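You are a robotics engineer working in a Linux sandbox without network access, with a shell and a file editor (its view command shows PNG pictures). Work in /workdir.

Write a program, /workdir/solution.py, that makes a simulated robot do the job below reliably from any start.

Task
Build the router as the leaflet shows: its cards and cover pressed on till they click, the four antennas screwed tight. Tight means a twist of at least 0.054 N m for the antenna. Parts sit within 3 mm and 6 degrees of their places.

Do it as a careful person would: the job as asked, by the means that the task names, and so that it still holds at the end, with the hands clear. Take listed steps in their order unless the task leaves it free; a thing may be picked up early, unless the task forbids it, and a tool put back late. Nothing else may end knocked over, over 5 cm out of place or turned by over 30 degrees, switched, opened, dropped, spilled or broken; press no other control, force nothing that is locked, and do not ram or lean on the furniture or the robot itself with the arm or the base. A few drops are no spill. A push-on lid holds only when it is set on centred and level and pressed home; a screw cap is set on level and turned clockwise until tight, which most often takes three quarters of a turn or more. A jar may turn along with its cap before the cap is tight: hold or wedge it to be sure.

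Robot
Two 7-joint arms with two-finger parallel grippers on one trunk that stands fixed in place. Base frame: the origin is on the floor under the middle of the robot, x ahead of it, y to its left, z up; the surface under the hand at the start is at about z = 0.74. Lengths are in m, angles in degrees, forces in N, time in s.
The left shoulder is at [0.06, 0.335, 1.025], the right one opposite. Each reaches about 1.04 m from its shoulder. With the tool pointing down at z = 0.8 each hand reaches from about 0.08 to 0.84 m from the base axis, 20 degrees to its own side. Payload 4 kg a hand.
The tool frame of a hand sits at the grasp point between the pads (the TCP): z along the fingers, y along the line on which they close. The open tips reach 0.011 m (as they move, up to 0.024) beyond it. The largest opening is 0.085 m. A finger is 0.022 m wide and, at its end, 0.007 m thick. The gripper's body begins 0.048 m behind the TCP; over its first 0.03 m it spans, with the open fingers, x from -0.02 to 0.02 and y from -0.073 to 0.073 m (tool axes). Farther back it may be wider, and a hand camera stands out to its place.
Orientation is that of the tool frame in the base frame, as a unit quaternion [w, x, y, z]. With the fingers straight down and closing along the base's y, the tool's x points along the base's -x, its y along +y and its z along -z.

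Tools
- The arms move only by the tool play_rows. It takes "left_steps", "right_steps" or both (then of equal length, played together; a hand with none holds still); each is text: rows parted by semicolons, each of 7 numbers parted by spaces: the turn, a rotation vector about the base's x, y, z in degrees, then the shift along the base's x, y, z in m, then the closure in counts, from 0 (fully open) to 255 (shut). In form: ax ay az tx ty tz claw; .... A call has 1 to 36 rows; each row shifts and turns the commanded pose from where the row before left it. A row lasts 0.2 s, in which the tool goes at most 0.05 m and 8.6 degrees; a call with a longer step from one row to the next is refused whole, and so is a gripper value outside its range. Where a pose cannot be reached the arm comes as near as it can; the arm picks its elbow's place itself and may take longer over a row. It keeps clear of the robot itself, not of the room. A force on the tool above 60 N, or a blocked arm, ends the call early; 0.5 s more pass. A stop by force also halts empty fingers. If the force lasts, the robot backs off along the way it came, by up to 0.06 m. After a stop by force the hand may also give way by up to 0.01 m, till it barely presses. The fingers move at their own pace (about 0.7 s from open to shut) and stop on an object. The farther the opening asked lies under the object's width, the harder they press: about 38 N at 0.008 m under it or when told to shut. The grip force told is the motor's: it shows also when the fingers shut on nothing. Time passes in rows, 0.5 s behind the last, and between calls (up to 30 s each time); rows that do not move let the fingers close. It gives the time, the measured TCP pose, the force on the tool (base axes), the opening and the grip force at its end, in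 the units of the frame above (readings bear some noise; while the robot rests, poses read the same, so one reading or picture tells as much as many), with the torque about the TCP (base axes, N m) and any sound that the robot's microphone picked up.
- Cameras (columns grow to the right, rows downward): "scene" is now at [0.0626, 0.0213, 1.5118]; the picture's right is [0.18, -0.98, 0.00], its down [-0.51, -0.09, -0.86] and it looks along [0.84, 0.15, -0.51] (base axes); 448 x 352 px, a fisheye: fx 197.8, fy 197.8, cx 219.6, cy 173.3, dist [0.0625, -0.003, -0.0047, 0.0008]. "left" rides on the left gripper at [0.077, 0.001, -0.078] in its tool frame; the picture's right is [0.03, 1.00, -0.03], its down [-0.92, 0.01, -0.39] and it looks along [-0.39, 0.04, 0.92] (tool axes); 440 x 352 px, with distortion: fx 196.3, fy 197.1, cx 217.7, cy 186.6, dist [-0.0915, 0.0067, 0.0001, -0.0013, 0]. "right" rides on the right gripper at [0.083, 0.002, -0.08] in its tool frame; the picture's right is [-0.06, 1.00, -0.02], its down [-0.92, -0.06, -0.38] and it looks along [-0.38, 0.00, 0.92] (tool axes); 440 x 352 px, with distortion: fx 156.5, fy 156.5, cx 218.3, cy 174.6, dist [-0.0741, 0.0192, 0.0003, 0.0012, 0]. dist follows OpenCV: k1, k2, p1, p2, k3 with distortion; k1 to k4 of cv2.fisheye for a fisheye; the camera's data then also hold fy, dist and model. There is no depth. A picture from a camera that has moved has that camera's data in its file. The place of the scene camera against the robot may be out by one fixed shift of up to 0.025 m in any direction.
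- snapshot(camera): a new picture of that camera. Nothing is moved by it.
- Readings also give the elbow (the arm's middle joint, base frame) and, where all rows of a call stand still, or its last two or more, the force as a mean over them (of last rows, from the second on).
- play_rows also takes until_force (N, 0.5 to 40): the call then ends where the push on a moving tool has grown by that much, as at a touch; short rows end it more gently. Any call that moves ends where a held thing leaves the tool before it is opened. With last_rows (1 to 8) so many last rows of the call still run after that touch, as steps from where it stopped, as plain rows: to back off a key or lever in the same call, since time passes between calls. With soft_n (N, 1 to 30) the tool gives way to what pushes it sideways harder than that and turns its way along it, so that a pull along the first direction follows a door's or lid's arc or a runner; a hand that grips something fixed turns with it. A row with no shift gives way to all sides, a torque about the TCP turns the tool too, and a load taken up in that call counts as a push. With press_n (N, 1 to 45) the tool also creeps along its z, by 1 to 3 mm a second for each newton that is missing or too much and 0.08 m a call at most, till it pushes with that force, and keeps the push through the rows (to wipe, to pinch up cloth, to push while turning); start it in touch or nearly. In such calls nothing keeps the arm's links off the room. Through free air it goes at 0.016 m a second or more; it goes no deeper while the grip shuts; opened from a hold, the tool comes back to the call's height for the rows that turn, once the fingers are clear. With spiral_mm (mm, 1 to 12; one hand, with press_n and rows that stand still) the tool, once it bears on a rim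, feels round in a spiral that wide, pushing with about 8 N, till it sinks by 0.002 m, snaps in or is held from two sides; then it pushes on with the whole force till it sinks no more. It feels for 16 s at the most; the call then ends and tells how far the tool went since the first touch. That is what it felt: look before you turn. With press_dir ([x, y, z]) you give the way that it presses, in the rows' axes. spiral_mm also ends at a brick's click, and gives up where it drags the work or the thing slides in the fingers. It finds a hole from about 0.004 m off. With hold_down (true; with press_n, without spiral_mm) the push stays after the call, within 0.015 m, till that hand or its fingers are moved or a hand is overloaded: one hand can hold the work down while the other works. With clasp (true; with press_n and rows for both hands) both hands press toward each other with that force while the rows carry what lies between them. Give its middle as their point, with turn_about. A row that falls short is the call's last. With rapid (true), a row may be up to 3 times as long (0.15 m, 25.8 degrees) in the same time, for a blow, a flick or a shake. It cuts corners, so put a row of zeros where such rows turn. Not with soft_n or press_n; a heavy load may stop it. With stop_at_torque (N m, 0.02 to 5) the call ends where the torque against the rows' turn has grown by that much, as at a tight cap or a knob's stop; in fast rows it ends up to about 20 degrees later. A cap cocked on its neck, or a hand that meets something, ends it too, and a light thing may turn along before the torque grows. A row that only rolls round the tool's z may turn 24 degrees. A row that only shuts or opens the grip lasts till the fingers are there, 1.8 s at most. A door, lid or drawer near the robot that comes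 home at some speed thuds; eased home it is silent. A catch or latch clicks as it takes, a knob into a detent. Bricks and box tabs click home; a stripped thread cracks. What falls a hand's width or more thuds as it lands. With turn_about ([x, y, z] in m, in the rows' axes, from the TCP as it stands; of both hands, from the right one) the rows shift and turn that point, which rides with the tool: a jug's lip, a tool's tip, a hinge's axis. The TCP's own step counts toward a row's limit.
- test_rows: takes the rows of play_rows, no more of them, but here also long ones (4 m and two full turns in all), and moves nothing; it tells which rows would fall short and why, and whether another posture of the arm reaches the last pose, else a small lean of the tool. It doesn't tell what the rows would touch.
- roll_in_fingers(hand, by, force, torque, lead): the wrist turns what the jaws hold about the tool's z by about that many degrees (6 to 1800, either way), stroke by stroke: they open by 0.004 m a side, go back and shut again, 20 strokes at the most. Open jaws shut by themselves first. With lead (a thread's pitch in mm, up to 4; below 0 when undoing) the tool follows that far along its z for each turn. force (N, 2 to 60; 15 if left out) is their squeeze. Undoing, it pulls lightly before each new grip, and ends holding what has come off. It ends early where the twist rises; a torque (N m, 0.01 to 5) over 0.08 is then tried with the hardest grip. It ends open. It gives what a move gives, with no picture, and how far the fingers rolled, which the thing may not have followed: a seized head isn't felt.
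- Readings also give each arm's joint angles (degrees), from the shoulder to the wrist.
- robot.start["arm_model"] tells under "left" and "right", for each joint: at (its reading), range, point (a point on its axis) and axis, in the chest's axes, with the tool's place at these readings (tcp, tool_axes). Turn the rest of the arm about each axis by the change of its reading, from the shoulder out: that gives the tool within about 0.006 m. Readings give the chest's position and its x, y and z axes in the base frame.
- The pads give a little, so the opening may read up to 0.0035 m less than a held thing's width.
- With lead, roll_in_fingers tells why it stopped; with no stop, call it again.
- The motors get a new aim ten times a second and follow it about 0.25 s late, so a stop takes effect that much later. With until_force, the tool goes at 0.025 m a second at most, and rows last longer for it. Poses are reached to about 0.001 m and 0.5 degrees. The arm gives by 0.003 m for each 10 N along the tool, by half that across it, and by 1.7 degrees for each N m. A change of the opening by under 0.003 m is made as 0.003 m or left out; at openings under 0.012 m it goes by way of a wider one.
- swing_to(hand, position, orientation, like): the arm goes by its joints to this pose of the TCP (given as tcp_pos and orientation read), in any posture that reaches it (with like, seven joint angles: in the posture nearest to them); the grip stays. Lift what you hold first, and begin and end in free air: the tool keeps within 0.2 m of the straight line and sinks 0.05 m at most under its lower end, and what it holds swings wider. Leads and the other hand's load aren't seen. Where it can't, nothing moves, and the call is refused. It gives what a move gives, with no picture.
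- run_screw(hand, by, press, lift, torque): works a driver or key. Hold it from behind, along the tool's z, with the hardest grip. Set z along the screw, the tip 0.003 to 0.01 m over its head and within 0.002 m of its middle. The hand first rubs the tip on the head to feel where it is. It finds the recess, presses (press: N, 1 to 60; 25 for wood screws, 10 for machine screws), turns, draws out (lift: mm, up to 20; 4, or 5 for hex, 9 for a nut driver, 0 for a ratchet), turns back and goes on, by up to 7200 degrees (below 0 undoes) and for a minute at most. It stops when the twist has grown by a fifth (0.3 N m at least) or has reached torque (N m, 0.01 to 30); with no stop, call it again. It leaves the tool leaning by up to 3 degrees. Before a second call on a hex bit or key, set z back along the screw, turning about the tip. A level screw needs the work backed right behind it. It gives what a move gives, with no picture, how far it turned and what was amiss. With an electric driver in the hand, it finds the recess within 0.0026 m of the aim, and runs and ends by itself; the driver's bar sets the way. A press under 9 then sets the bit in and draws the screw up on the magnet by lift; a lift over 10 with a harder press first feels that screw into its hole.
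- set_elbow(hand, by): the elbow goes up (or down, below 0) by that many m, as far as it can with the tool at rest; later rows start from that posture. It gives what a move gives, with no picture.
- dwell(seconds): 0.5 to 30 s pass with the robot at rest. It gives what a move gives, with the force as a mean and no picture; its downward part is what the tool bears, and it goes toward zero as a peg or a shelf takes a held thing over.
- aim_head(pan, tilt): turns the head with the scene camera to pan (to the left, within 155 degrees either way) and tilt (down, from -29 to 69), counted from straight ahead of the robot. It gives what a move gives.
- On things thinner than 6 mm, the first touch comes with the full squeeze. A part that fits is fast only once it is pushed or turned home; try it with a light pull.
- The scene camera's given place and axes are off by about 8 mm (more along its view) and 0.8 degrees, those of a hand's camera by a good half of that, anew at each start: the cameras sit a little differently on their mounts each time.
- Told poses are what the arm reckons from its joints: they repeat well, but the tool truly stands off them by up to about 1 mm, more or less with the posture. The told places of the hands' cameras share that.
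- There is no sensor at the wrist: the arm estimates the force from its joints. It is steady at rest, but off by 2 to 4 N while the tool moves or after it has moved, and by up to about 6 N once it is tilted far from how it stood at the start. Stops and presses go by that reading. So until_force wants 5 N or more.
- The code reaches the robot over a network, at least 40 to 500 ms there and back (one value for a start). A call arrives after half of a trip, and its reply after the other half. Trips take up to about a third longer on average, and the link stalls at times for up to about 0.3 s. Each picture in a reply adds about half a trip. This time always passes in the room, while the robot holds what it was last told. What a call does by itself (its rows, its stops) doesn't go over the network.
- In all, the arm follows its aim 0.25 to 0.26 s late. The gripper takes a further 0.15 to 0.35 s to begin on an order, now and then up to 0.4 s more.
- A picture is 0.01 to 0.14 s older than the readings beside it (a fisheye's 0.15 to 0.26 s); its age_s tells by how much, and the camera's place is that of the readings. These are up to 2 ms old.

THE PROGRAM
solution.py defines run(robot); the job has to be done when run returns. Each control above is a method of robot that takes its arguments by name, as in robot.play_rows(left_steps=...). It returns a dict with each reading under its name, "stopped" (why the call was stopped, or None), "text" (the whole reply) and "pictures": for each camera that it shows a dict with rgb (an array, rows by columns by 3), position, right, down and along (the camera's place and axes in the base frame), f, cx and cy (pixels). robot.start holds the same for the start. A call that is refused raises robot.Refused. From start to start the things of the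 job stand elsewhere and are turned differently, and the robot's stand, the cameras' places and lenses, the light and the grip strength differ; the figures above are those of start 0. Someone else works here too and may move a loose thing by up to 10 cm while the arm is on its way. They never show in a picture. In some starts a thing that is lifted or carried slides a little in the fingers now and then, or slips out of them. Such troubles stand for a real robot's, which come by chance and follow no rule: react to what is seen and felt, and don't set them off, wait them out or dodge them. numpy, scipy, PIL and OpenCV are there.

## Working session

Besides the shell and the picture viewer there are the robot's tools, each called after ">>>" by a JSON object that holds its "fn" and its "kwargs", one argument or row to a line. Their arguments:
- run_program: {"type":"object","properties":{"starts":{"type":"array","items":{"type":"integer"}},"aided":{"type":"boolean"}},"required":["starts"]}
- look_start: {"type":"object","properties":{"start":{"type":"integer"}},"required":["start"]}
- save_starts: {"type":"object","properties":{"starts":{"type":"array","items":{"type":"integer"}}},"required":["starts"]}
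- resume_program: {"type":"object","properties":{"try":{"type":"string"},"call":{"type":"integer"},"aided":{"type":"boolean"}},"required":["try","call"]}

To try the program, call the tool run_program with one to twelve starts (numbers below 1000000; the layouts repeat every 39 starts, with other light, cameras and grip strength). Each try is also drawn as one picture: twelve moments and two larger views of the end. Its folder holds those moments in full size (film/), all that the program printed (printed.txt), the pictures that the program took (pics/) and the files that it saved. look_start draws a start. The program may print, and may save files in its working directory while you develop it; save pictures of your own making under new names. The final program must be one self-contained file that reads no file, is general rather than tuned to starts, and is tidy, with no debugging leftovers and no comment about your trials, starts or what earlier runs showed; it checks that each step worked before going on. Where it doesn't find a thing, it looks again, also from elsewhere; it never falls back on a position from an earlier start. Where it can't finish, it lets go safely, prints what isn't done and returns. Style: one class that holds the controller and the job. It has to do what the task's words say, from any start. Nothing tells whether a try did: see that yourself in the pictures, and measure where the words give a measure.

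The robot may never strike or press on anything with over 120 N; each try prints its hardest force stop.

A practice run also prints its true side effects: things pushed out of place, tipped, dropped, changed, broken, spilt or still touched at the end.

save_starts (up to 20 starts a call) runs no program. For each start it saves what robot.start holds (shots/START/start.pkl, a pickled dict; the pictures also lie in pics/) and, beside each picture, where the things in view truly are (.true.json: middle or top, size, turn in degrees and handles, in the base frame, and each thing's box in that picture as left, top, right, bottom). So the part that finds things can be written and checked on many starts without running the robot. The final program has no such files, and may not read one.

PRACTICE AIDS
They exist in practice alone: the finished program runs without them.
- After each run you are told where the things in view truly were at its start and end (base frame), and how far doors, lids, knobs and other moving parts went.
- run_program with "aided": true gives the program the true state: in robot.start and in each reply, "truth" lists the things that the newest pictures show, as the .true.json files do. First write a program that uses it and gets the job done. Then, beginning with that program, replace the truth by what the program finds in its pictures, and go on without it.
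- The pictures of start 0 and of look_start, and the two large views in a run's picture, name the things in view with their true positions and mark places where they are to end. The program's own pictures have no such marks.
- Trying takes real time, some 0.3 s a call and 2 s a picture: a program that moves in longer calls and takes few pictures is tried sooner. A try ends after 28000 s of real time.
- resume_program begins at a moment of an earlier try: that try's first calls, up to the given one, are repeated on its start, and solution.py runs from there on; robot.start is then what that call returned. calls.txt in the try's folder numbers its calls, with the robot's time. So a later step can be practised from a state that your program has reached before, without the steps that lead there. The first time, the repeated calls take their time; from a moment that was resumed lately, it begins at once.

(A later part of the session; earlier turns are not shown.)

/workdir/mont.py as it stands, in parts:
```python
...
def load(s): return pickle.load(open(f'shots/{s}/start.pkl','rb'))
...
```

```bash
cd /workdir && cat fit0.py && cat m3.py
```

```text
import math, pickle, time
from types import SimpleNamespace as Rec
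import cv2, numpy as np
from scipy.spatial.transform import Rotation
cv2.setNumThreads(1)
def frame(p=(0,0,0), turn=(0,0,0)):
    T=np.eye(4); T[:3,:3]=cv2.Rodrigues(np.radians(np.array(turn,float)))[0]; T[:3,3]=p; return T
def twist(T): return np.r_[T[:3,3],Rotation.from_matrix(T[:3,:3]).as_rotvec(degrees=True)]
def carry(T,p): return np.asarray(p,float)@T[:3,:3].T+T[:3,3]
inv=np.linalg.inv
def rect(w,h,x=0,y=0): return np.array([[-w,-h],[w,-h],[w,h],[-w,h]])/2+[x,y]
def disc(d,x=0,y=0,n=12):
    a=np.arange(n)*2*np.pi/n
    return np.c_[np.cos(a),np.sin(a)]*d/2*1.02+[x,y]
def solid(*layers):
    """layers: (z0,z1,top,side,contours)"""
    faces=[];names=['ground']
    def label(n):
        if n not in names: names.append(n)
        return names.index(n)
    for z0,z1,top,side,rings in layers:
        lift=lambda r,z: np.c_[r,np.full(len(r),z)]
        if side:
            for r in rings:
                for a,b in zip(r,np.roll(r,-1,0)):
                    n=np.array([b[1]-a[1],a[0]-b[0],0.]);n/=np.linalg.norm(n)
                    way='' if len(r)>=12 else ' %d'%(round(math.atan2(n[1],n[0])/(np.pi/2))%4)
                    faces.append(([np.array([[*a,z0],[*b,z0],[*b,z1],[*a,z1]])],n,label(side+way),z0,z1))
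            faces.append(([lift(r,z0) for r in rings],[0,0,-1],label('under'),z0,z0))
        if top: faces.append(([lift(r,z1) for r in rings],[0,0,1],label(top),z1,z1))
    pts=np.vstack([r for f in faces for r in f[0]]);spans=[];i=0
    for f in faces:
        spans.append([])
        for r in f[0]: spans[-1].append(slice(i,i+len(r)));i+=len(r)
    normal=np.array([f[1] for f in faces],float)
    return Rec(points=pts,spans=spans,normal=normal,level=np.array([f[0][0][0] @ n for f,n in zip(faces,normal)]),
        middle=np.array([f[0][0].mean(0) for f in faces]),first=np.array([s[0].start for s in spans]),
        label=np.array([f[2] for f in faces]),z=np.array([f[3:] for f in faces],float),names=names)
def make_view(pic,hand):
    K=np.array([[pic['f'],0,pic['cx']],[0,pic['fy'],pic['cy']],[0,0,1]])
    h,w=pic['rgb'].shape[:2]; f=pic['f']; c=np.array([w/2+30,h/2+24])
    mx,my=cv2.initUndistortRectifyMap(K,np.array(pic['dist'],float),None,np.array([[f,0,c[0]],[0,f,c[1]],[0,0,1]]),(w+60,h+48),cv2.CV_32FC1)
    told=np.eye(4);told[:3]=np.c_[pic['right'],pic['down'],pic['along'],np.array(pic['position'])*1000]
    told[:3,:3]=Rotation.from_matrix(told[:3,:3]).as_matrix()
    return Rec(hand=hand,f=f,c=c,told=told,rgb=cv2.remap(pic['rgb'].astype(np.float32),mx,my,cv2.INTER_CUBIC,borderMode=cv2.BORDER_REPLICATE),
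        clear=((mx>1)&(my>1)&(mx<w-2)&(my<h-2)).astype(np.uint8))
def blur(a,s): return cv2.GaussianBlur(a,(0,0),s,borderType=cv2.BORDER_REPLICATE).reshape(a.shape) if s>0.05 else a
def paint(model,X,scale,f,c,shape):
    eye=inv(X)[:3,3]/scale
    cam=carry(X,model.points*scale); depth=np.maximum(cam[:,2],5)
    uv=np.round((cam[:,:2]/depth[:,None]*f+c)*16).astype(np.int32)
    seen=np.flatnonzero(model.normal@eye>model.level)
    gap=np.abs(model.z[seen]-eye[2]).mean(1)
    away=np.linalg.norm(model.middle[seen]-eye,axis=1)*(model.normal[seen,2]==0)
    order=seen[np.lexsort((seen,-away,-np.round(gap,3)))]
    im=np.zeros(shape,np.uint8)
    for i,k in enumerate(order):
        cv2.fillPoly(im,[uv[s] for s in model.spans[k]],i+1,cv2.LINE_8,4)
    return im,order,depth
def compare(view,model,X,scale,sharp,extra,hide=None,debug=False):
    cam=carry(X,model.points*scale)
    if cam[:,2].max()<20: return None
    uv=cam[:,:2]/np.maximum(cam[:,2:],5)*view.f+view.c
    sigma=math.hypot(sharp,extra); pad=int(4*sigma+5)
    lo=np.maximum(uv.min(0).astype(int)-pad,0);hi=np.minimum(uv.max(0).astype(int)+pad+1,view.clear.shape[::-1])
    w,h=map(int,hi-lo)
    if min(w,h)<12: return None
    S=4 if w*h<20000 else 3
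    f=view.f*S;c=(view.c-lo+0.5)*S-0.5
    im,order,depth=paint(model,X,scale,f,c,(h*S,w*S))
    used,code=np.unique(np.r_[0,model.label[order]],return_inverse=True)
    lab=cv2.LUT(im,np.resize(code,256).astype(np.uint8))
    win=np.s_[lo[1]:hi[1],lo[0]:hi[0]]
    rgb=blur(view.rgb[win],extra)
    ok=(blur((view.clear if hide is None else hide)[win].astype(np.float32),sigma)>0.97).astype(np.float32)
    if ok.sum()<50: return None
    share=np.stack([blur(cv2.resize(cv2.compare(lab,k,cv2.CMP_EQ),(w,h),interpolation=cv2.INTER_AREA).astype(np.float32)/255,sigma) for k in range(len(used))])
    A=(share*ok).reshape(len(used),-1);flat=rgb.reshape(-1,3)
    mean=(A@flat+1e-3*flat.mean(0))/(A.sum(1)[:,None]+1e-3)
    ridge=0.02*A.sum(1)+0.3
    tone=np.clip(np.linalg.solve(A@A.T+np.diag(ridge),A@flat+ridge[:,None]*mean),0,270).astype(np.float32)
    rest=rgb-np.tensordot(share,tone,(0,0))
    # boundary pairs
    ya,xa=np.nonzero(lab[:,1:]!=lab[:,:-1]);yb,xb=np.nonzero(lab[1:]!=lab[:-1])
    if len(ya)+len(yb)<10: return None
    y0,x0,y1,x1=np.r_[ya,yb],np.r_[xa,xb],np.r_[ya,yb+1],np.r_[xa+1,xb]
    k0,k1=lab[y0,x0],lab[y1,x1];py,px=y0//S,x0//S
    step=tone[k0]-tone[k1]
    small=(max(w//3,2),max(h//3,2));both=np.dstack([rest,np.ones((h,w),np.float32)]);local=np.zeros_like(rest)
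    for k in range(len(used)):
        pure=share[k]**2;pure=pure*pure*ok
        if pure.sum()<15: continue
        if k==0: pure=pure**4
        m=blur(cv2.resize(both*pure[...,None],small,interpolation=cv2.INTER_AREA),(1.5+1.5*sigma)/3*(1 if k==0 else 1.6))
        shade=cv2.resize(m[...,:3]/(m[...,3:]+(0.003 if k==0 else 0.03)),(w,h))
        local+=shade*share[k][...,None]
        step+=shade[py,px]*((k0==k).astype(np.float32)-(k1==k))[:,None]
    rest-=local
    face=order[np.maximum(im[y0,x0],im[y1,x1]).astype(int)-1]
    ray=np.c_[((x0+x1)/2-c[0])/f,((y0+y1)/2-c[1])/f,np.ones(len(x0))]
    n=model.normal[face]@X[:3,:3].T
    z=(model.level[face]*scale+n@X[:3,3])/np.minimum((n*ray).sum(1),-1e-4)
    z=np.clip(z,np.minimum.reduceat(depth,model.first)[face],np.maximum.reduceat(depth,model.first)[face])
    spot=carry(inv(X),ray*z[:,None])
    across=np.c_[x1-x0,y1-y0].astype(float)
    push=(np.c_[across,-(across*ray[:,:2]).sum(1)]*(f/S/S/z)[:,None])@X[:3,:3]
    rate=np.c_[push,np.cross(spot,push)*np.pi/180,(spot*push).sum(1)/100]
    cell=py*w+px
    from scipy.sparse import csr_matrix
    J=csr_matrix((np.ones(len(cell),np.float32),(cell,np.arange(len(cell)))),(w*h,len(cell)))@np.c_[(step[:,:,None]*rate[:,None,:]).reshape(-1,21),np.ones(len(cell))/S].astype(np.float32)
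    J=blur(J.reshape(h,w,22),sigma)
    near=(J[...,21]>0.01)&(ok>0)
    if near.sum()<20: return None
    edge=J[...,21][near];J=J[near][:,:21].reshape(-1,3,7);r=rest[near]
    e=blur((rest*rest).sum(2),0.8)[near]
    level=np.median(e)+6
    wt=1/(1+e/(6*level))
    Jw=(J*wt[:,None,None]).reshape(-1,7)
    var=level*4*(1+sigma*sigma)
    out=Rec(H=(Jw.T@J.reshape(-1,7)).astype(float)/var,g=(Jw.T@r.ravel()).astype(float)/var,tone={model.names[u]:t for u,t in zip(used,tone)},level=level,
            rest=float(((r*r).sum(1)*edge).sum()/edge.sum()),sq=float(np.log1p((rest*rest).sum(2)/300)[ok>0].sum()),n=ok.sum())
    if debug: out.pics=(rgb,rgb-rest,128+2*rest*ok[...,None])
    return out
def adjoint(X):
    R=X[:3,:3];t=X[:3,3];A=np.zeros((6,6));A[:3,:3]=R;A[3:,3:]=R
    A[:3,3:]=np.cross(t,R.T).T*np.pi/180
    return A
def fit(model,pose,scale,views,mount,sharp,spread,blurs,mount_spread=None,verbose=False):
    """spread: 7 sigmas"""
    p0,s0,m0=pose,scale,np.eye(4)
    W=1/np.r_[spread,mount_spread if mount_spread is not None else [1e-4]*6]**2
    if mount_spread is None: m0=mount
    for extra in blurs:
      for it in range(6):
        off=np.r_[twist(inv(p0)@pose),100*math.log(scale/s0),twist(inv(m0)@mount)]
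        H=np.diag(W);g=-W*off;outs=[]
        for v in views:
            X=inv(v.told@mount)@pose
            o=compare(v,model,X,scale,sharp,extra);outs.append(o)
            if o is None: continue
            B=np.zeros((7,13));B[:,:7]=np.eye(7);B[:6,7:]=-adjoint(inv(X))
            soft=inv(np.eye(7)+o.H*np.r_[[0.1**2]*3,[0.03**2]*3,0.1**2])
            H+=B.T@soft@o.H@B;g+=B.T@soft@o.g
        d=np.linalg.solve(H,g)*1.2
        pose=pose@frame(d[:3],d[3:6]);scale*=math.exp(d[6]/100);mount=mount@frame(d[7:10],d[10:])
        if verbose: print(extra,np.round(d,2),[round(o.rest**.5,1) for o in outs if o])
        if abs(d).max()<0.05+0.15*extra: break
    return pose,scale,mount,outs,np.sqrt(np.diag(inv(H)))
def show(model,pose,scale,views,mount,sharp,fn,height=300,extra=0):
    rows=[]
    for v in views:
        o=compare(v,model,inv(v.told@mount)@pose,scale,sharp,extra,debug=True)
        if o is None: continue
        im=np.hstack(o.pics);k=min(height/im.shape[0],990/im.shape[1])
        im=cv2.resize(im,None,fx=k,fy=k,interpolation=cv2.INTER_CUBIC);z=np.zeros((height+1,992,3));z[:im.shape[0],:im.shape[1]]=im;rows.append(z)
    if len(rows)%2: rows.append(rows[0]*0)
    im=np.vstack([np.hstack(rows[i:i+2]) for i in range(0,len(rows),2)])
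    if fn: cv2.imwrite(fn,np.clip(im,0,255).astype(np.uint8)[:,:,::-1])
    return im
def board_model(p):
    out=np.array([[-90.5,-51],[90.5,-51],[90.5,51-p['ny']],[90.5-p['nx'],51-p['ny']],[90.5-p['nx'],51],[-90.5,51]])
    S={'blue':(30,42),'red':(30,36),'yellow':(30,30),'s1':(22,22),'copper':(36,36),'s2':(22,22),'fan':(30,30)}
    L=[(0,p['t'],'green','edge',[out])];rings=[]
    for n,(w,h) in S.items():
        x,y=p[n+'x'],p[n+'y']
        L.append((p['t'],p['t'],n,None,[rect(w+p['in'],h+p['in'],x,y)]))
        rings+=[rect(w+p['out'],h+p['out'],x,y),rect(w+p['in'],h+p['in'],x,y)[::-1]]
    can=rect(p['cw'],p['ch'],p['cx'],p['cy'])
    L+=[(p['t'],p['rim'],'rim','rimside',rings),(p['t'],p['rim'],None,'canside',[can]),(p['rim'],p['top'],'can','canside',[can])]
    return solid(*L)
def tune(make,p,keys,pose,scale,views,mount,sharp,steps=(1,0.5,0.25)):
    def cost(p):
        m=make(p);c=0
        for v,P in zip(views,pose):
            o=compare(v,m,inv(v.told@mount)@P,scale,sharp,0.3)
            if o: c+=o.sq
        return c
    for st in steps:
        for k in keys:
            c=[cost({**p,k:p[k]+i*st}) for i in (-1,0,1)]
            cur=c[0]+c[2]-2*c[1]
            p[k]+=st*(np.clip((c[0]-c[2])/2/cur,-1.5,1.5) if cur>0 else np.argmin(c)-1)
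        print({k:round(float(p[k]),1) for k in keys},round(c[1]))
    return p
def ortho(v,mount,pose,s,z,w,h,res,grid=True):
    u,y=np.meshgrid(np.arange(-w/2,w/2,res),-np.arange(-h/2,h/2,res))
    c=carry(inv(v.told@mount)@pose,np.stack([u,y,0*u+z],-1)*s)
    uv=(c[...,:2]/c[...,2:]*v.f+v.c).astype(np.float32)
    return cv2.remap(v.rgb,uv[...,0],uv[...,1],cv2.INTER_CUBIC)
def save(fn,im): cv2.imwrite(fn,np.clip(im,0,255).astype(np.uint8)[:,:,::-1])
from fit0 import *
np.set_printoptions(suppress=True,linewidth=200)
L=pickle.load(open('runs/005_start9/log.pkl','rb'))
L2=pickle.load(open('runs/006_start9/log.pkl','rb'))
V=[make_view(l['pic'],'right') for l in L[:11]]
V2=[make_view(l['pic'],'right') for l in L2[-3:]]
for v in V+V2: v.clear[255:]=0
pose,mount,s=pickle.load(open('m9b.pkl','rb'))
def shell(p):
    x0,x1,y0,y1=p['x0'],p['x1'],p['y0'],p['y1']
    bay=np.array([[x0,y0],[x1,y0],[x1,p['ny']],[p['nx'],p['ny']],[p['nx'],y1],[x0,y1]])
    bat=rect(p['bw'],p['bh'],p['bx'],p['by']);gd=rect(p['gw'],p['gh'],p['gx'],p['gy'])
    out=rect(p['W'],p['H']);d=p['deck']
    br=[]
    for sx in(-1,1):
        for sy in(-1,1):
            a,b,t,l,l2=125.5,80.5,p['bt'],p['bl'],p['bl2']
            r=np.array([[a,b],[a,b-l2],[a+t,b-l2],[a+t,b+t],[a-l,b+t],[a-l,b]])*[sx,sy]
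            br.append(r if sx*sy>0 else r[::-1])
    return solid((0,p['bz'],'clamp','clampside',br),(0,p['bz'],None,'side',[out]),(p['bz'],d,None,'side',[out]),
      (p['f'],p['f'],'floor',None,[bay]),(p['bf'],p['bf'],'floor',None,[bat]),(p['gf'],p['gf'],'gfloor',None,[gd]),
      (p['f'],d,None,'wall',[bay[::-1]]),(p['bf'],d,None,'wall',[bat[::-1]]),(p['gf'],d,None,'wall',[gd[::-1]]),
      (d,d,'deck',None,[out,bay,bat,gd]),
      (d,p['lip'],'lip','lipside',[rect(p['lw'],p['lh'],0,p['ly']),rect(p['lw']-2*p['lt'],p['lh']-2*p['lt'],0,p['ly'])[::-1]]),
      (d,p['st'],'stud','studside',[disc(p['sd'],p['sp']*i,p['sy']) for i in(-1.5,-.5,.5,1.5)]))
p=dict(x0=-117,x1=68,y0=-58,y1=46,nx=56,ny=34,bw=39,bh=70,bx=98,by=-7,gw=58,gh=10.5,gx=-25,gy=-67.5,W=250,H=160,deck=19,bt=8,bl=18,bl2=18,bz=10,f=12,bf=11,gf=9,lip=25,lw=244,lh=130,ly=-12,lt=2,st=26,sd=6,sp=64,sy=67)
for rep in range(3):
    m=shell(p)
    pose,s,mount,o,sd=fit(m,pose,s,V,mount,0.6,[10,10,10,.01,.01,5,4],[1,0.4],[5,5,8,.6,.6,.6])
    print(twist(pose).round(2),s,twist(mount).round(2),sd.round(2))
    if rep<2: p=tune(shell,p,[k for k in p if k not in 'WH'],[pose]*8,s,[V[i] for i in (1,2,5,6,7,8,9,10)],mount,0.6,(1,) if rep==0 else (0.7,0.4))
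show(m,pose,s,[V[i] for i in (1,5,6,8,9)]+V2,mount,0.6,'v/a.png',height=260)
for v in V: print(twist(inv(pose)@fit(m,pose,s,[v],mount,0.6,[10,10,10,5,5,5,.001],[0.5,0.3])[0]).round(2))
pickle.dump((pose,mount,s,p),open('m9c.pkl','wb'))
```

View /workdir/start0/pics/000_scene.png

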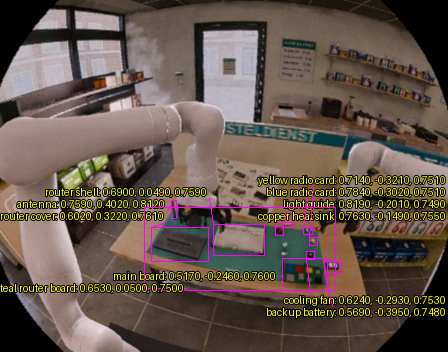

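```bash
cd /workdir && tail -40 solution.py && cat m4.py && cat showlog.py mont.py geo.py && cat shots/9/pics/*right*.true.json | head -c 3000
```

```text
        p=np.array(pt)-R@d*dist-R@c
        if s.go(h,p,R):
            s.last=s.r.dwell(seconds=0.5)
            return s.snap(h,tag)
def brief(b,h,tag):
    r=b.last
    std=('stopped','text','time_s','chest position','chest axes','head pan, tilt','truth','pictures')
    ex={k:v for k,v in r.items() if k not in std and not k.startswith(('left_','right_','left j','right j','stopped'))}
    print(tag,r['time_s'],r[h+'_tcp_pos'],r[h+'_ft_force'],r[h+'_moment'],r[h+'_gripper_width'],r[h+'_grip_force'],r[h+'_joint angles'][6],(r['stopped'] or '')[:70],ex)
def run(robot):
    b=B(robot); h='left'
    def ants():
        r=b.snap(h,'t'); print([(t['centre'],t['yaw'],t['tilt']) for t in r['truth'] if t['name'] in('antenna','router shell') and t['centre'][1]<0.2])
    R=rz(-10)@ry(-30)@rz(180)@DOWN
    b.go(h,[0.612,0.294,0.93],R)
    b.move(h,[0.612,0.294,0.93],R,claw=180)
    b.move(h,[0.622,0.294,0.880],R,v=0.01)
    tgt=np.array([0.622,0.294,0.880])
    b.move(h,tgt,R,claw=255,hold=4); brief(b,h,'grip')
    b.move(h,[0.622,0.294,0.93],R,v=0.01); brief(b,h,'lift')
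    st=np.array([0.601,0.0598,0])+rz(-87.3)@np.array([-0.0313,0.0681,0])*0.952
    b.move(h,[0.58,0.25,0.93],R,v=0.02)
    b.move(h,st+[0,0,0.93],R,v=0.02)
    b.go(h,st+[0,0,0.92],R)
    for k in range(6):
        pts=[np.array([np.cos(i*2.4+k),np.sin(i*2.4+k),0.7*np.sin(i*1.7)])*0.003*(1-i/8) for i in range(9)]
        d=np.diff([np.zeros(3)]+pts,axis=0)
        b.last=robot.play_rows(left_steps=';'.join('0 0 0 %.5f %.5f %.5f 255'%tuple(x) for x in d)); print('dither',np.round((b.pose(h)[0]-st-[0,0,0.92])*1000,1))
    b.last=robot.play_rows(left_steps=';'.join(['0 0 0 0 0 -0.001 255']*30),until_force=5); brief(b,h,'touch')
    def rows(a,n,c,dz=0,**kw):
        b.last=robot.play_rows(left_steps=';'.join(['0 0 %.3f 0 0 %.6f %d'%(a/n,dz/n,c)]*n),**kw)
    rows(-45,6,255,-0.0005); brief(b,h,'first'); ants()
    for i in range(14):
        rows(0,1,195); rows(90,11,195); rows(0,1,224); brief(b,h,' shut')
        rows(-90,11,224,-0.0001); brief(b,h,'stroke %d'%i)
        if i in (0,3,8,10,11,12,13): ants()
    rows(0,1,195); brief(b,h,'open');rows(90,11,195); rows(0,1,255); brief(b,h,' shut')
    rows(-90,11,255); brief(b,h,'hard'); ants()
    rows(0,1,195); brief(b,h,'open')
    b.save()
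from fit0 import *
np.set_printoptions(suppress=True,linewidth=200)
L=pickle.load(open('runs/005_start9/log.pkl','rb'))
L2=pickle.load(open('runs/006_start9/log.pkl','rb'))
V=[make_view(l['pic'],'right') for l in L[:11]]
V2=[make_view(l['pic'],'right') for l in L2[-3:]]
for v in V+V2: v.clear[255:]=0
pose,mount,s=pickle.load(open('m9b.pkl','rb'))
def shell(p):
    x0,x1,y0,y1=p['x0'],p['x1'],p['y0'],p['y1']
    bay=np.array([[x0,y0],[x1,y0],[x1,p['ny']],[p['nx'],p['ny']],[p['nx'],y1],[x0,y1]])
    bat=rect(p['bw'],p['bh'],p['bx'],p['by']);gd=rect(p['gw'],p['gh'],p['gx'],p['gy'])
    out=rect(p['W'],p['H']);d=p['deck']
    br=[]
    for sx in(-1,1):
        for sy in(-1,1):
            a,b,t,l,l2=125.5,80.5,p['bt'],p['bl'],p['bl2']
            r=np.array([[a,b],[a,b-l2],[a+t,b-l2],[a+t,b+t],[a-l,b+t],[a-l,b]])*[sx,sy]
            br.append(r if sx*sy>0 else r[::-1])
    return solid((0,p['bz'],'clamp','clampside',br),(0,p['bz'],None,'side',[out]),(p['bz'],d,None,'side',[out]),
      (p['f'],p['f'],'floor',None,[bay]),(p['bf'],p['bf'],'floor',None,[bat]),(p['gf'],p['gf'],'gfloor',None,[gd]),
      (p['f'],d,None,'wall',[bay[::-1]]),(p['bf'],d,None,'wall',[bat[::-1]]),(p['gf'],d,None,'wall',[gd[::-1]]),
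      (d,d,'deck',None,[out,bay,bat,gd]),
      (d,p['lip'],'lip','lipside',[rect(p['lw'],p['lh'],0,p['ly']),rect(p['lw']-2*p['lt'],p['lh']-2*p['lt'],0,p['ly'])[::-1]]),
      (d,p['st'],'stud','studside',[disc(p['sd'],p['sp']*i,p['sy']) for i in(-1.5,-.5,.5,1.5)]))
p=dict(x0=-117,x1=68,y0=-58,y1=46,nx=56,ny=34,bw=39,bh=70,bx=98,by=-7,gw=58,gh=10.5,gx=-25,gy=-67.5,W=250,H=160,deck=19,bt=8,bl=18,bl2=18,bz=10,f=12,bf=11,gf=9,lip=25,lw=244,lh=130,ly=-12,lt=2,st=26,sd=6,sp=64,sy=67)
pose,mount,s,p=pickle.load(open('m9c.pkl','rb'))
m=shell(p)
A=V+V2;f0=V[0].f
for k in (0.99,0.995,1.005,1.01,1.0):
    for v in A: v.f=f0*k
    P,S,Mo,o,sd=fit(m,pose,s,A,mount,0.6,[10,10,10,.01,.01,5,4],[1,0.4,0.4],[5,5,8,.6,.6,.6])
    e=np.array([twist(inv(P)@fit(m,P,S,[v],Mo,0.6,[10,10,10,5,5,5,.001],[0.4])[0]) for v in A])
    print(k,twist(P).round(2),round(S,4),twist(Mo).round(2),round(sum(x.sq for x in o)),e.std(0).round(2))
print(e.round(2))
pickle.dump((P,Mo,S,p),open('m9d.pkl','wb'))
import pickle,sys,cv2,numpy as np
L=pickle.load(open(sys.argv[1]+'/log.pkl','rb'))
idx=list(map(int,sys.argv[4:])) or range(len(L))
sc=float(sys.argv[3])
ims=[]
for i in idx:
    im=cv2.resize(L[i]['pic']['rgb'],(int(440*sc),int(352*sc)),interpolation=cv2.INTER_CUBIC).copy()
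    cv2.putText(im,f"{i} {L[i]['tag']}",(5,20),0,0.7,(255,255,0),2); ims.append(im)
n=max(1,int(2000//(440*sc)))
n=min(n,len(ims))
while len(ims)%n: ims.append(ims[0]*0)
cv2.imwrite(sys.argv[2],np.vstack([np.hstack(ims[i:i+n]) for i in range(0,len(ims),n)])[:,:,::-1])
import pickle,sys,cv2,numpy as np
def load(s): return pickle.load(open(f'shots/{s}/start.pkl','rb'))
rows=[]
for s in map(int,sys.argv[2:]):
    d=load(s)
    rows.append(np.hstack([cv2.resize(d['pictures'][c]['rgb'],(660,528),interpolation=cv2.INTER_CUBIC) for c in ['scene','right','left']]))
cv2.imwrite(sys.argv[1],np.vstack(rows)[:,:,::-1])
import numpy as np, cv2, pickle
def K(p): return np.array([[p['f'],0,p['cx']],[0,p['fy'],p['cy']],[0,0,1.]])
def M(p): return np.array([p['right'],p['down'],p['along']]).T
def ray(p,uv):
    n=cv2.undistortPointsIter(np.array(uv,float).reshape(-1,1,2),K(p),np.array(p['dist'],float),None,None,(3,50,1e-9)).reshape(-1,2)
    d=np.c_[n,np.ones(len(n))]@M(p).T
    return d/np.linalg.norm(d,axis=1,keepdims=True)
def proj(p,X):
    c=(np.asarray(X,float)-p['position'])@M(p)
    x=c[...,0]/c[...,2];y=c[...,1]/c[...,2];r2=x*x+y*y
    k1,k2,p1,p2,k3=p['dist']
    g=1+r2*(k1+r2*(k2+r2*k3))
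    return np.stack([p['f']*(x*g+2*p1*x*y+p2*(r2+2*x*x))+p['cx'],p['fy']*(y*g+p1*(r2+2*y*y)+2*p2*x*y)+p['cy']],-1)
def tri(obs):
    A=np.zeros((3,3));b=np.zeros(3)
    for p,uv in obs:
        d=ray(p,uv)[0];P=np.eye(3)-np.outer(d,d);A+=P;b+=P@p['position']
    return np.linalg.solve(A,b)
def onz(p,uv,z):
    d=ray(p,uv);return p['position']+d*((z-p['position'][2])/d[:,2:3])
{"time_s": 0.0, "things": [{"name": "main board", "centre": [0.491, -0.232, 0.767], "size": [0.173, 0.098, 0.015], "yaw": -93.0, "tilt": 0, "foot_top_z": [0.759, 0.774], "box": [206, 106, 315, 171]}, {"name": "copper heat sink", "centre": [0.501, -0.356, 0.761], "size": [0.034, 0.034, 0.017], "yaw": -129.0, "tilt": 0, "foot_top_z": [0.752, 0.77], "box": [171, 128, 200, 156]}, {"name": "small heat sink", "centre": [0.601, -0.108, 0.76], "size": [0.021, 0.021, 0.014], "yaw": 89.0, "tilt": 0, "foot_top_z": [0.752, 0.767], "box": [303, 191, 318, 204]}, {"name": "small heat sink", "centre": [0.708, -0.226, 0.76], "size": [0.021, 0.021, 0.014], "yaw": -41.0, "tilt": 0, "foot_top_z": [0.752, 0.767], "box": [238, 227, 253, 241]}, {"name": "cooling fan", "centre": [0.598, -0.333, 0.758], "size": [0.029, 0.029, 0.011], "yaw": -67.0, "tilt": 0, "foot_top_z": [0.752, 0.764], "box": [189, 180, 208, 198]}, {"name": "backup battery", "centre": [0.694, -0.346, 0.761], "size": [0.035, 0.065, 0.018], "yaw": -92.0, "tilt": 0, "foot_top_z": [0.752, 0.771], "box": [183, 212, 201, 240]}, {"name": "light guide", "centre": [0.682, -0.099, 0.762], "size": [0.054, 0.009, 0.019], "yaw": 151.0, "tilt": 0, "foot_top_z": [0.752, 0.772], "box": [303, 218, 317, 230]}, {"name": "blue radio card", "centre": [0.578, -0.214, 0.757], "size": [0.029, 0.04, 0.009], "yaw": 109.0, "tilt": 0, "foot_top_z": [0.752, 0.761], "box": [250, 173,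 269, 195]}, {"name": "red radio card", "centre": [0.735, -0.247, 0.757], "size": [0.029, 0.034, 0.009], "yaw": -46.0, "tilt": 0, "foot_top_z": [0.752, 0.761], "box": [225, 233, 244, 249]}, {"name": "yellow radio card", "centre": [0.676, -0.297, 0.757], "size": [0.029, 0.029, 0.009], "yaw": 84.0, "tilt": 0, "foot_top_z": [0.752, 0.761], "box": [206, 213, 222, 227]}, {"name": "router cover", "centre": [0.482, 0.332, 0.767], "size": [0.239, 0.13, 0.03], "yaw": -89.0, "tilt": 0, "foot_top_z": [0.752, 0.782], "box": [458, 122, 497, 191]}, {"name": "antenna", "centre": [0.613, 0.45, 0.819], "size": [0.012, 0.012, 0.134], "yaw": -20.0, "tilt": 0, "foot_top_z": [0.752, 0.886]}, {"name": "antenna", "centre": [0.643, 0.391, 0.819], "size": [0.012, 0.012, 0.134], "yaw": 86.0, "tilt": 0, "foot_top_z": [0.752, 0.886], "box": [488, 217, 495, 229]}, {"name": "antenna", "centre": [0.622, 0.294, 0.819], "size": [0.012, 0.012, 0.134], "yaw": -77.0, "tilt": 0, "foot_top_z": [0.752, 0.886], "box": [463, 207, 496, 244]}, {"name": "antenna", "centre": [0.644, 0.253, 0.819], "size": [0.012, 0.012, 0.134], "yaw": -87.0, "tilt": 0, "foot_top_z": [0.752, 0.886], "box": [448, 216, 495, 270]}, {"name": "teal router board", "centre": [0.563, 0.058, 0.755], "size": [0.843, 0.326, 0.021], "yaw": -87.0, "tilt": 0, "foot_top_z": [0.745, 0.766], "box": [178, 92, 494, 249]}]}
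```

```bash
cd /workdir && python3 showlog.py runs/006_start9 v/a.png 1.1 0 1 2 3 4 5 6 7 8 9 12 13 14 15 16 17 && python3 showlog.py runs/003_start5 v/b.png 1.1
```

```text
(no output)
```

View /workdir/v/a.png

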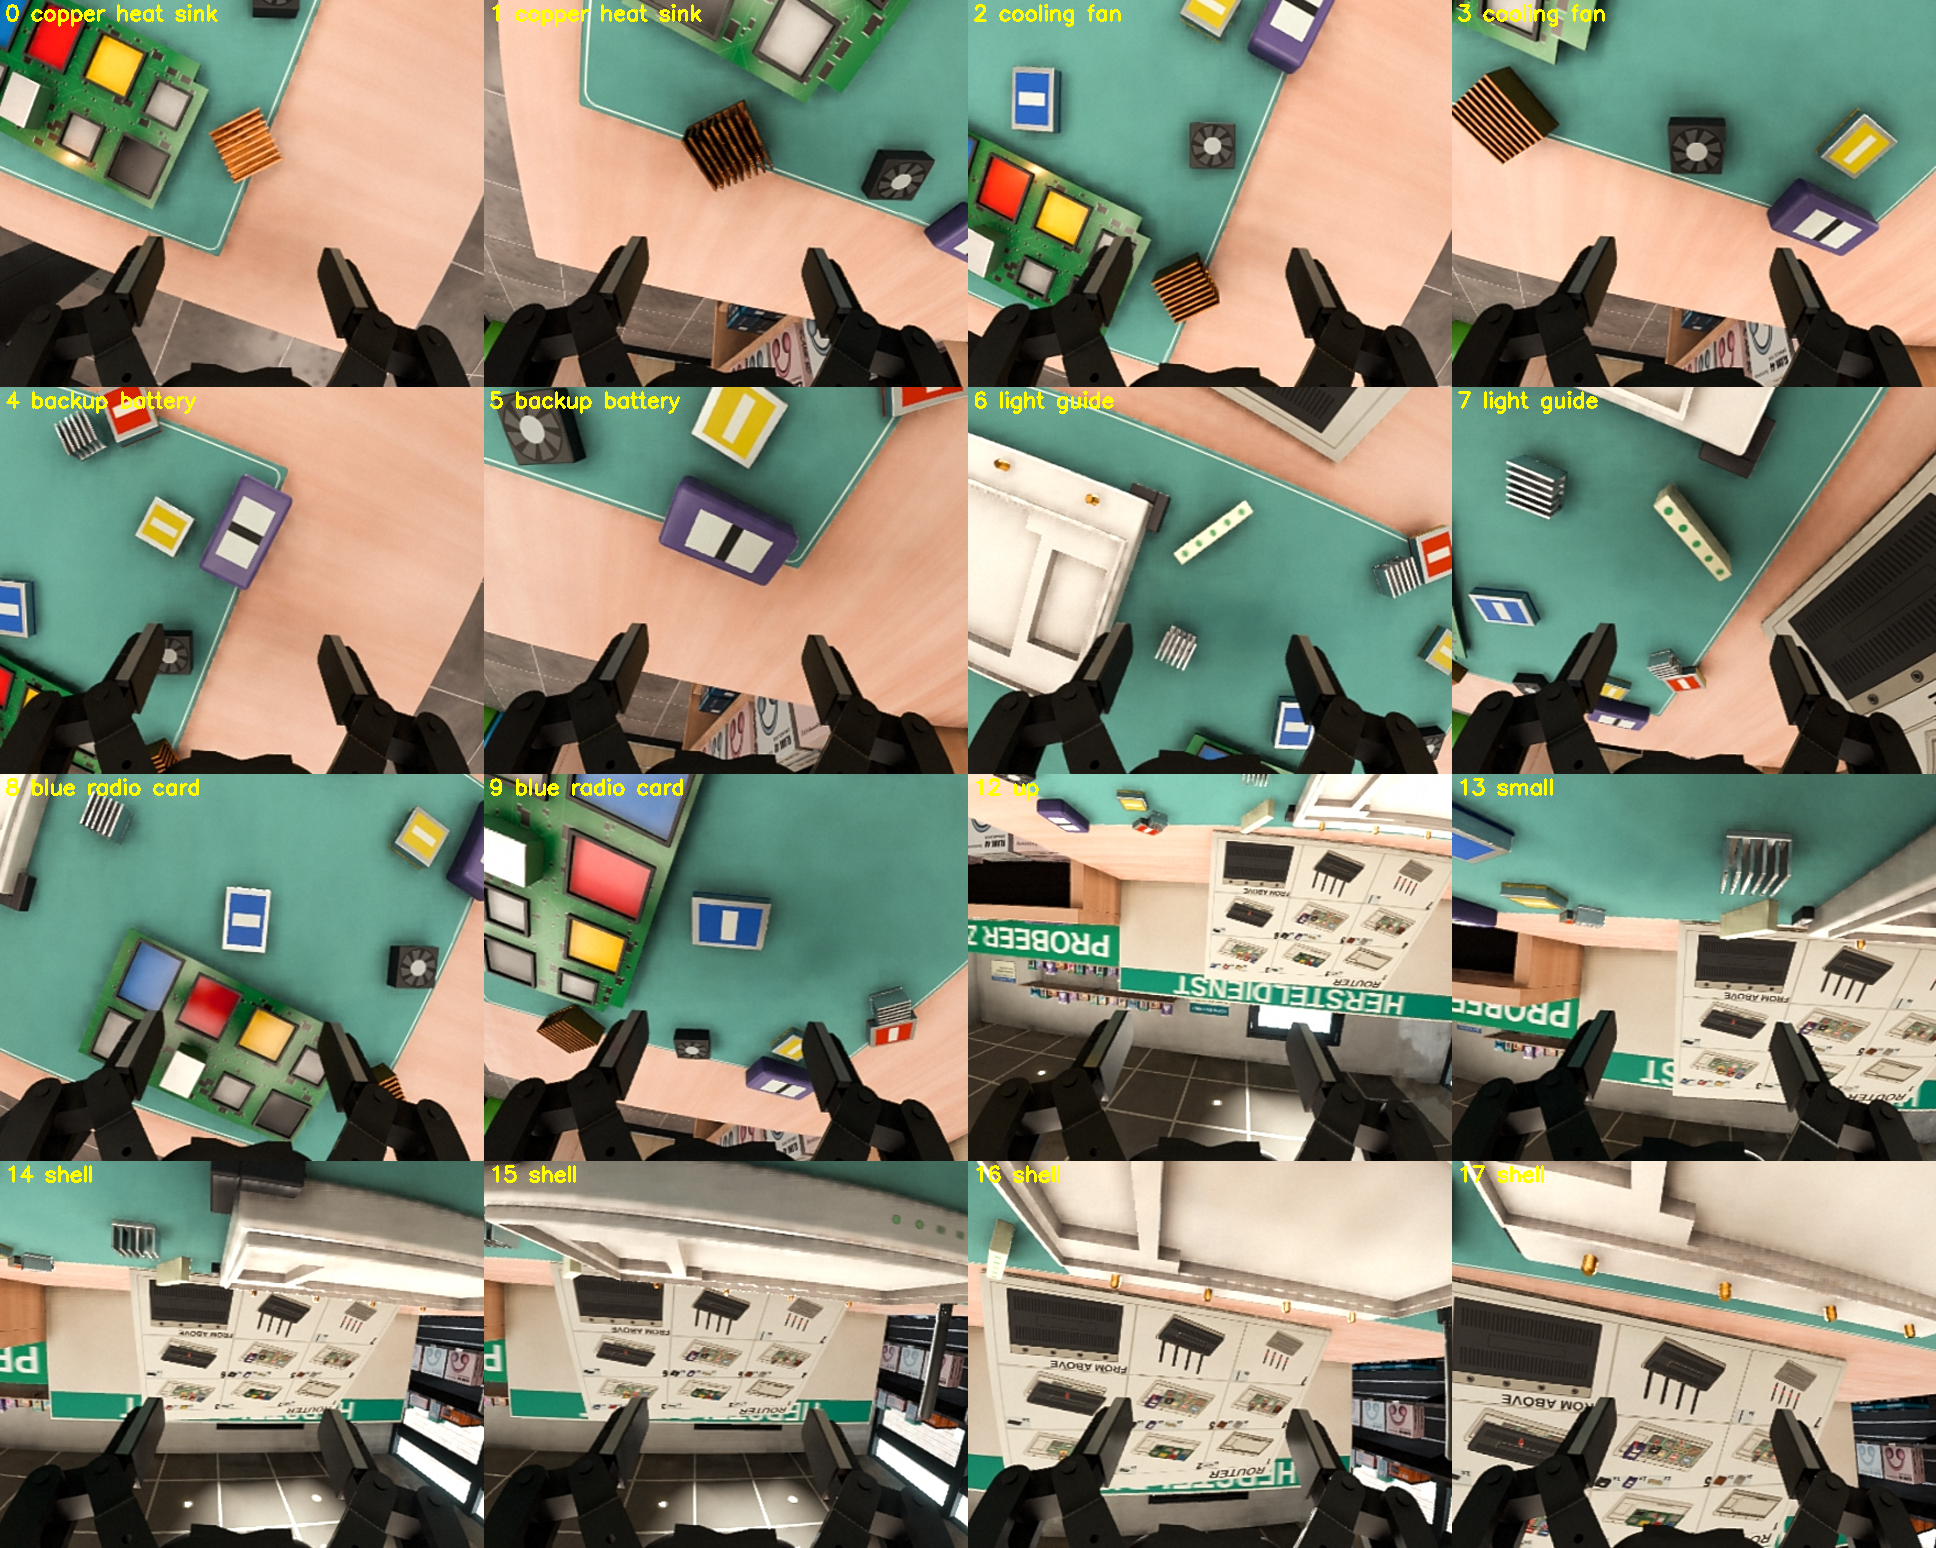

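View /workdir/v/b.png

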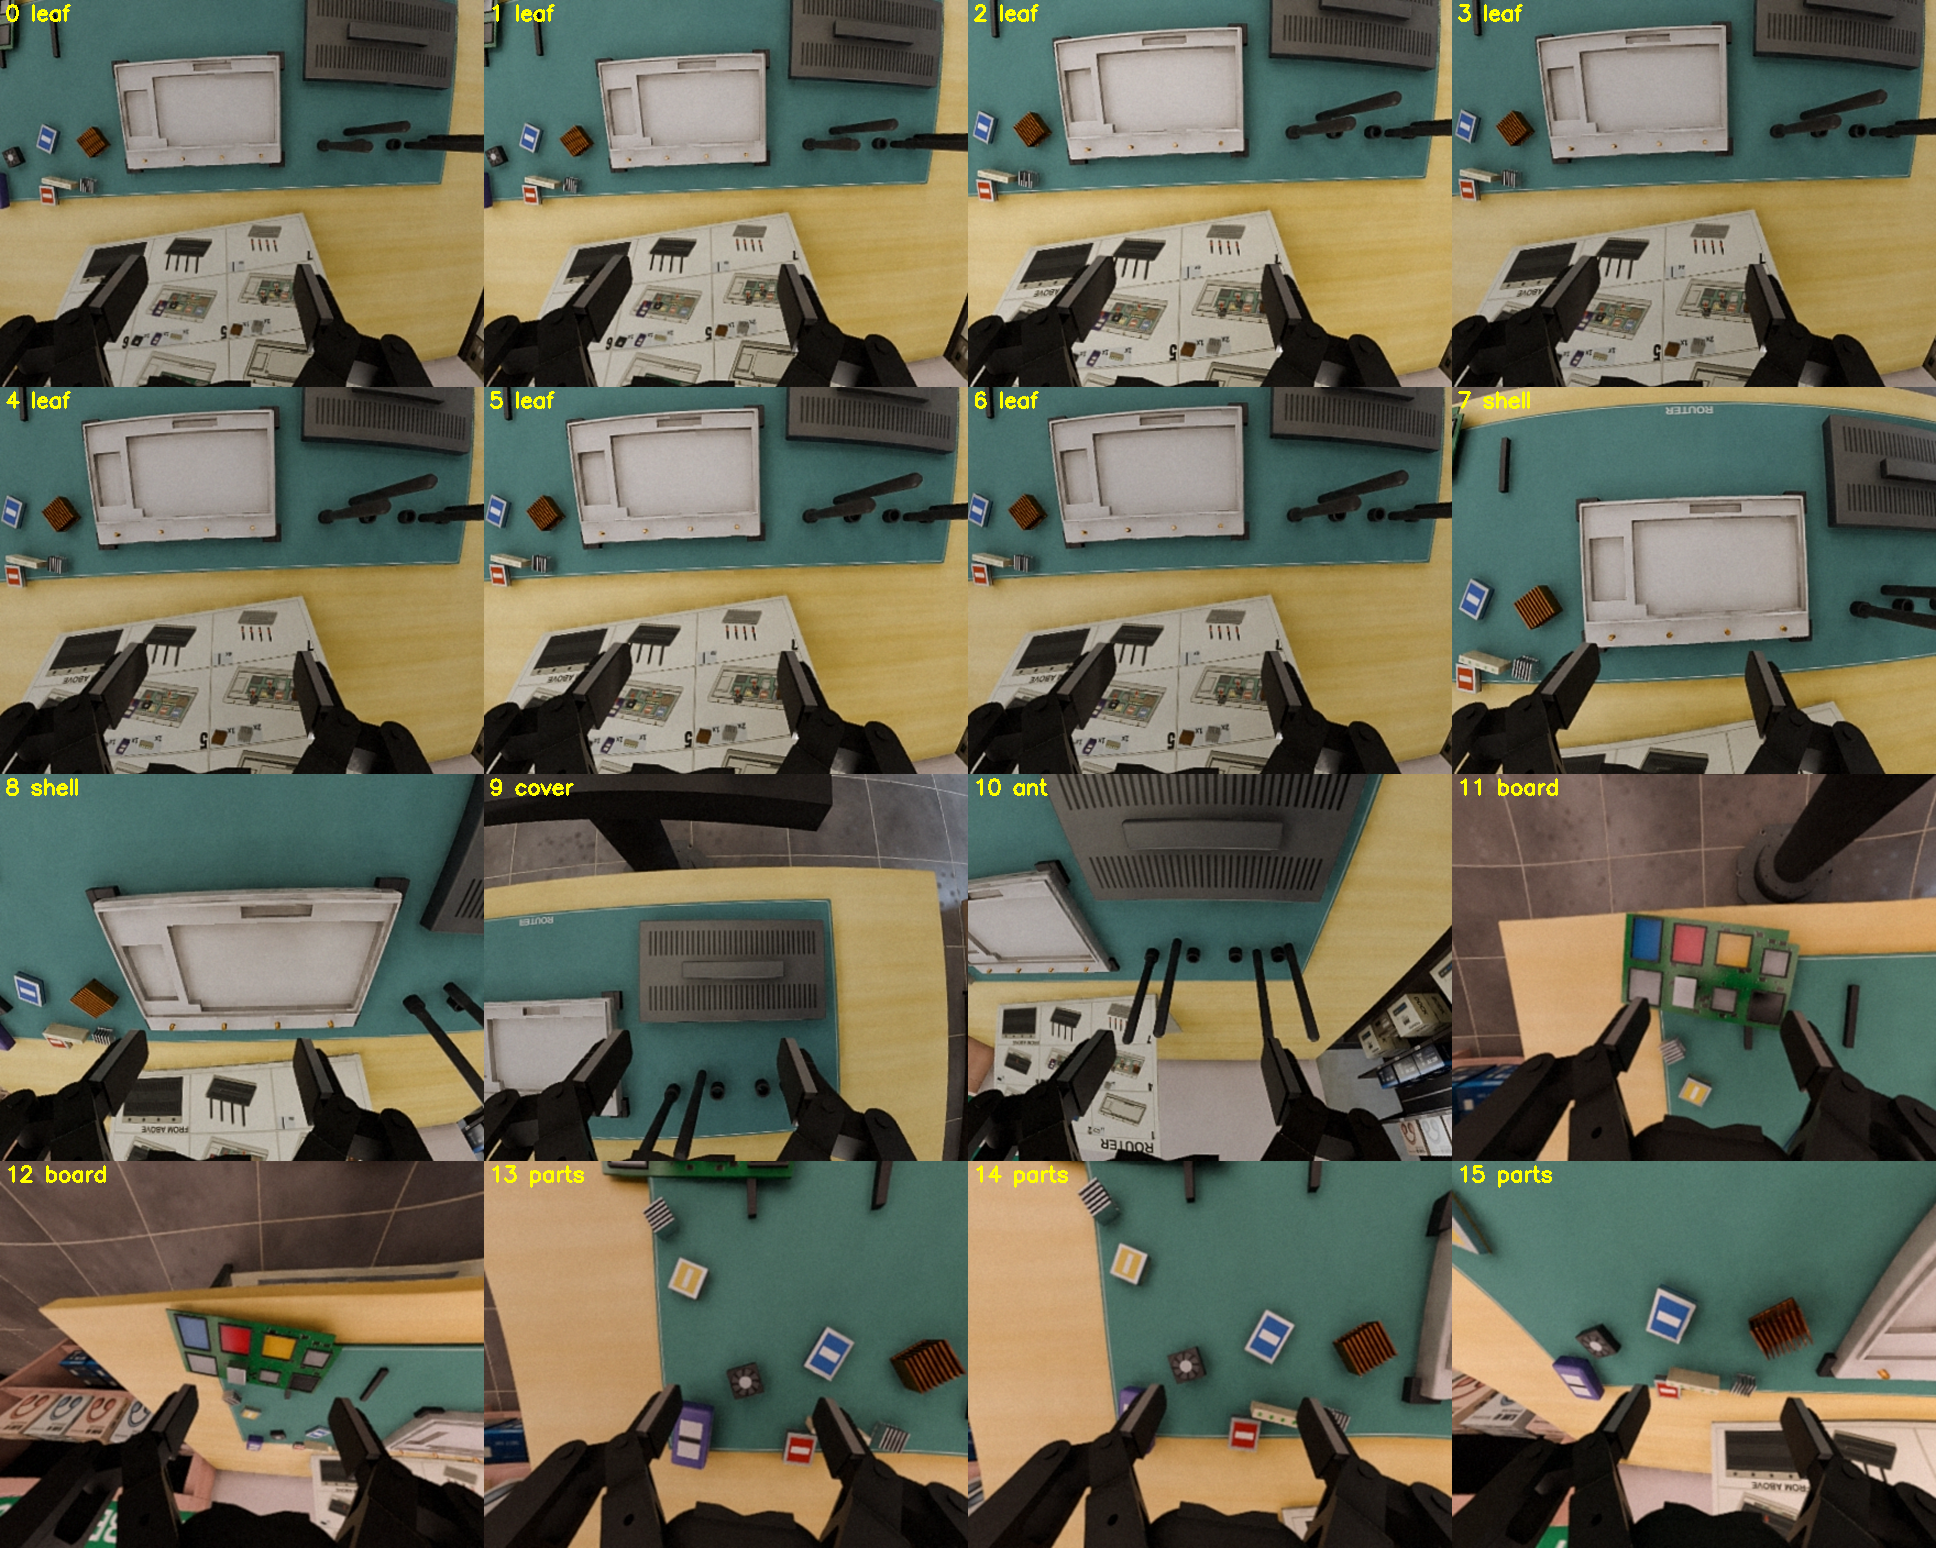

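```bash
cd /workdir && cat > t1.py <<'E'
import json,glob,numpy as np,pickle
def truth(s):
    T={}
    for f in glob.glob(f'shots/{s}/pics/*.true.json'):
        for t in json.load(open(f))['things']: T[(t['name'],tuple(t.get('centre',t.get('top',[0]))))]=t
    return list(T.values())
if __name__=='__main__':
  names=set()
  for s in range(20):
    T=truth(s); names|={t['name'] for t in T}
    sh=[t for t in T if t['name']=='router shell']
    if not sh: print(s,'no shell'); continue
    sh=sh[0]; c=np.array(sh['centre'][:2])*1000; a=np.radians(sh['yaw']); R=np.array([[np.cos(a),-np.sin(a)],[np.sin(a),np.cos(a)]])
    d=lambda p,sg: int(np.linalg.norm(c+R@p-[60,335*sg]))
    lf=[t for t in T if 'leaf' in t['name']]
    parts=[t for t in T if any(k in t['name'] for k in('card','sink','fan','battery','guide'))]
    P=np.array([R.T@(np.array(t['centre'][:2])*1000-c) for t in parts])
    print(s,c,'blue R/L',d([-64,26],-1),d([-64,26],1),'small',d([70,19],-1),d([70,19],1),'leaf',[((R.T@(np.array(t['centre'][:2])*1000-c)).round(),t['yaw']-sh['yaw'],t['size']) for t in lf],'parts',P.min(0).round(),P.max(0).round(),int(max(np.linalg.norm(np.array(t['centre'][:2])*1000-[60,-335]) for t in parts)))
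  print(names)
E
python3 t1.py; ls runs/008_start9 runs/008_start9/film; python3 -c "
import pickle;d=pickle.load(open('shots/9/start.pkl','rb'));print(d['arm_model']);print(d.keys())"
```

```text
0 [690.  49.] blue R/L 796 696 small 717 737 leaf [] parts [194. -98.] [450. 142.] 770
1 [608.  44.] blue R/L 723 614 small 648 673 leaf [] parts [ 203. -199.] [381. 109.] 670
2 no shell
3 no shell
4 no shell
5 no shell
6 no shell
7 [612. -51.] blue R/L 673 659 small 612 732 leaf [] parts [169. -54.] [422. 141.] 705
8 no shell
9 no shell
10 no shell
11 no shell
12 no shell
13 no shell
14 [713. 113.] blue R/L 848 693 small 774 735 leaf [] parts [  55. -212.] [401. 141.] 816
15 no shell
16 no shell
17 no shell
18 no shell
19 no shell
{'red radio card', 'router shell', 'cooling fan', 'backup battery', 'main board', 'blue radio card', 'light guide', 'small heat sink', 'antenna', 'router cover', 'teal router board', 'yellow radio card', 'copper heat sink'}
runs/008_start9:
calls.txt
film
film.png
log.pkl
pics
printed.txt
solution.py

runs/008_start9/film:
00_0s.png
01_12s.png
02_31s.png
03_42s.png
04_55s.png
05_75s.png
06_89s.png
07_108s.png
08_124s.png
09_142s.png
10_172s.png
11_183s.png
{'left': {'at': [13.85, 18.86, -21.55, 77.72, 6.89, 84.66, 144.99], 'range': [[-175.0, 175.0], [-126.0, 126.0], [-175.0, 175.0], [2.0, 145.0], [-175.0, 175.0], [-117.0, 117.0], [-175.0, 175.0]], 'point': [[0.06, 0.33, -0.1284], [0.0613, 0.3352, 0.0], [0.1289, 0.3251, 0.1991], [0.1913, 0.3036, 0.3989], [0.3578, 0.1794, 0.3804], [0.4441, 0.1188, 0.3706], [0.4441, 0.1187, 0.2031]], 'axis': [[0.0, 0.0, -1.0], [0.2393, 0.9709, 0.0], [0.3139, -0.0774, 0.9463], [0.5601, 0.8199, -0.1187], [0.8159, -0.5707, -0.0926], [0.5732, 0.8194, 0.0006], [0.0007, 0.0003, -1.0]], 'slides': [False, False, False, False,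 False, False, False], 'tcp': [0.4442, 0.1188, 0.0611], 'tool_axes': [[-1.0, -0.0005, -0.0007], [-0.0005, 1.0, 0.0003], [0.0007, 0.0003, -1.0]]}, 'right': {'at': [-44.05, 38.84, -86.78, 92.12, 38.9, 86.28, 135.2], 'range': [[-175.0, 175.0], [-126.0, 126.0], [-175.0, 175.0], [2.0, 145.0], [-175.0, 175.0], [-117.0, 117.0], [-175.0, 175.0]], 'point': [[0.06, -0.33, -0.1284], [0.0563, -0.3339, 0.0], [0.1467, -0.4302, 0.1639], [0.2382, -0.5182, 0.3317], [0.3825, -0.368, 0.3224], [0.4575, -0.2934, 0.3156], [0.4575, -0.2933, 0.1481]], 'axis': [[0.0, 0.0, 1.0], [0.6952, 0.7188, 0.0], [-0.4508, 0.436, -0.7789], [-0.5199, 0.5811, 0.6262], [-0.7085, -0.7028, 0.064], [-0.7043, 0.7099, -0.0007], [-0.0011, -0.0001, 1.0]], 'slides': [False, False, False, False, False, False, False], 'tcp': [0.4577, -0.2933, 0.0061], 'tool_axes': [[-1.0, 0.0005, -0.0011], [0.0005, 1.0, 0.0001], [0.0011, 0.0001, -1.0]]}}
dict_keys(['stopped', 'text', 'time_s', 'left_tcp_pos', 'left_orientation', 'left_ft_force', 'left_moment', 'left_gripper_width', 'left_grip_force', 'left_joint angles', 'left_elbow', 'right_tcp_pos', 'right_orientation', 'right_ft_force', 'right_moment', 'right_gripper_width', 'right_grip_force', 'right_joint angles', 'right_elbow', 'chest position', 'chest axes', 'head pan, tilt', 'pictures', 'arm_model'])
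```

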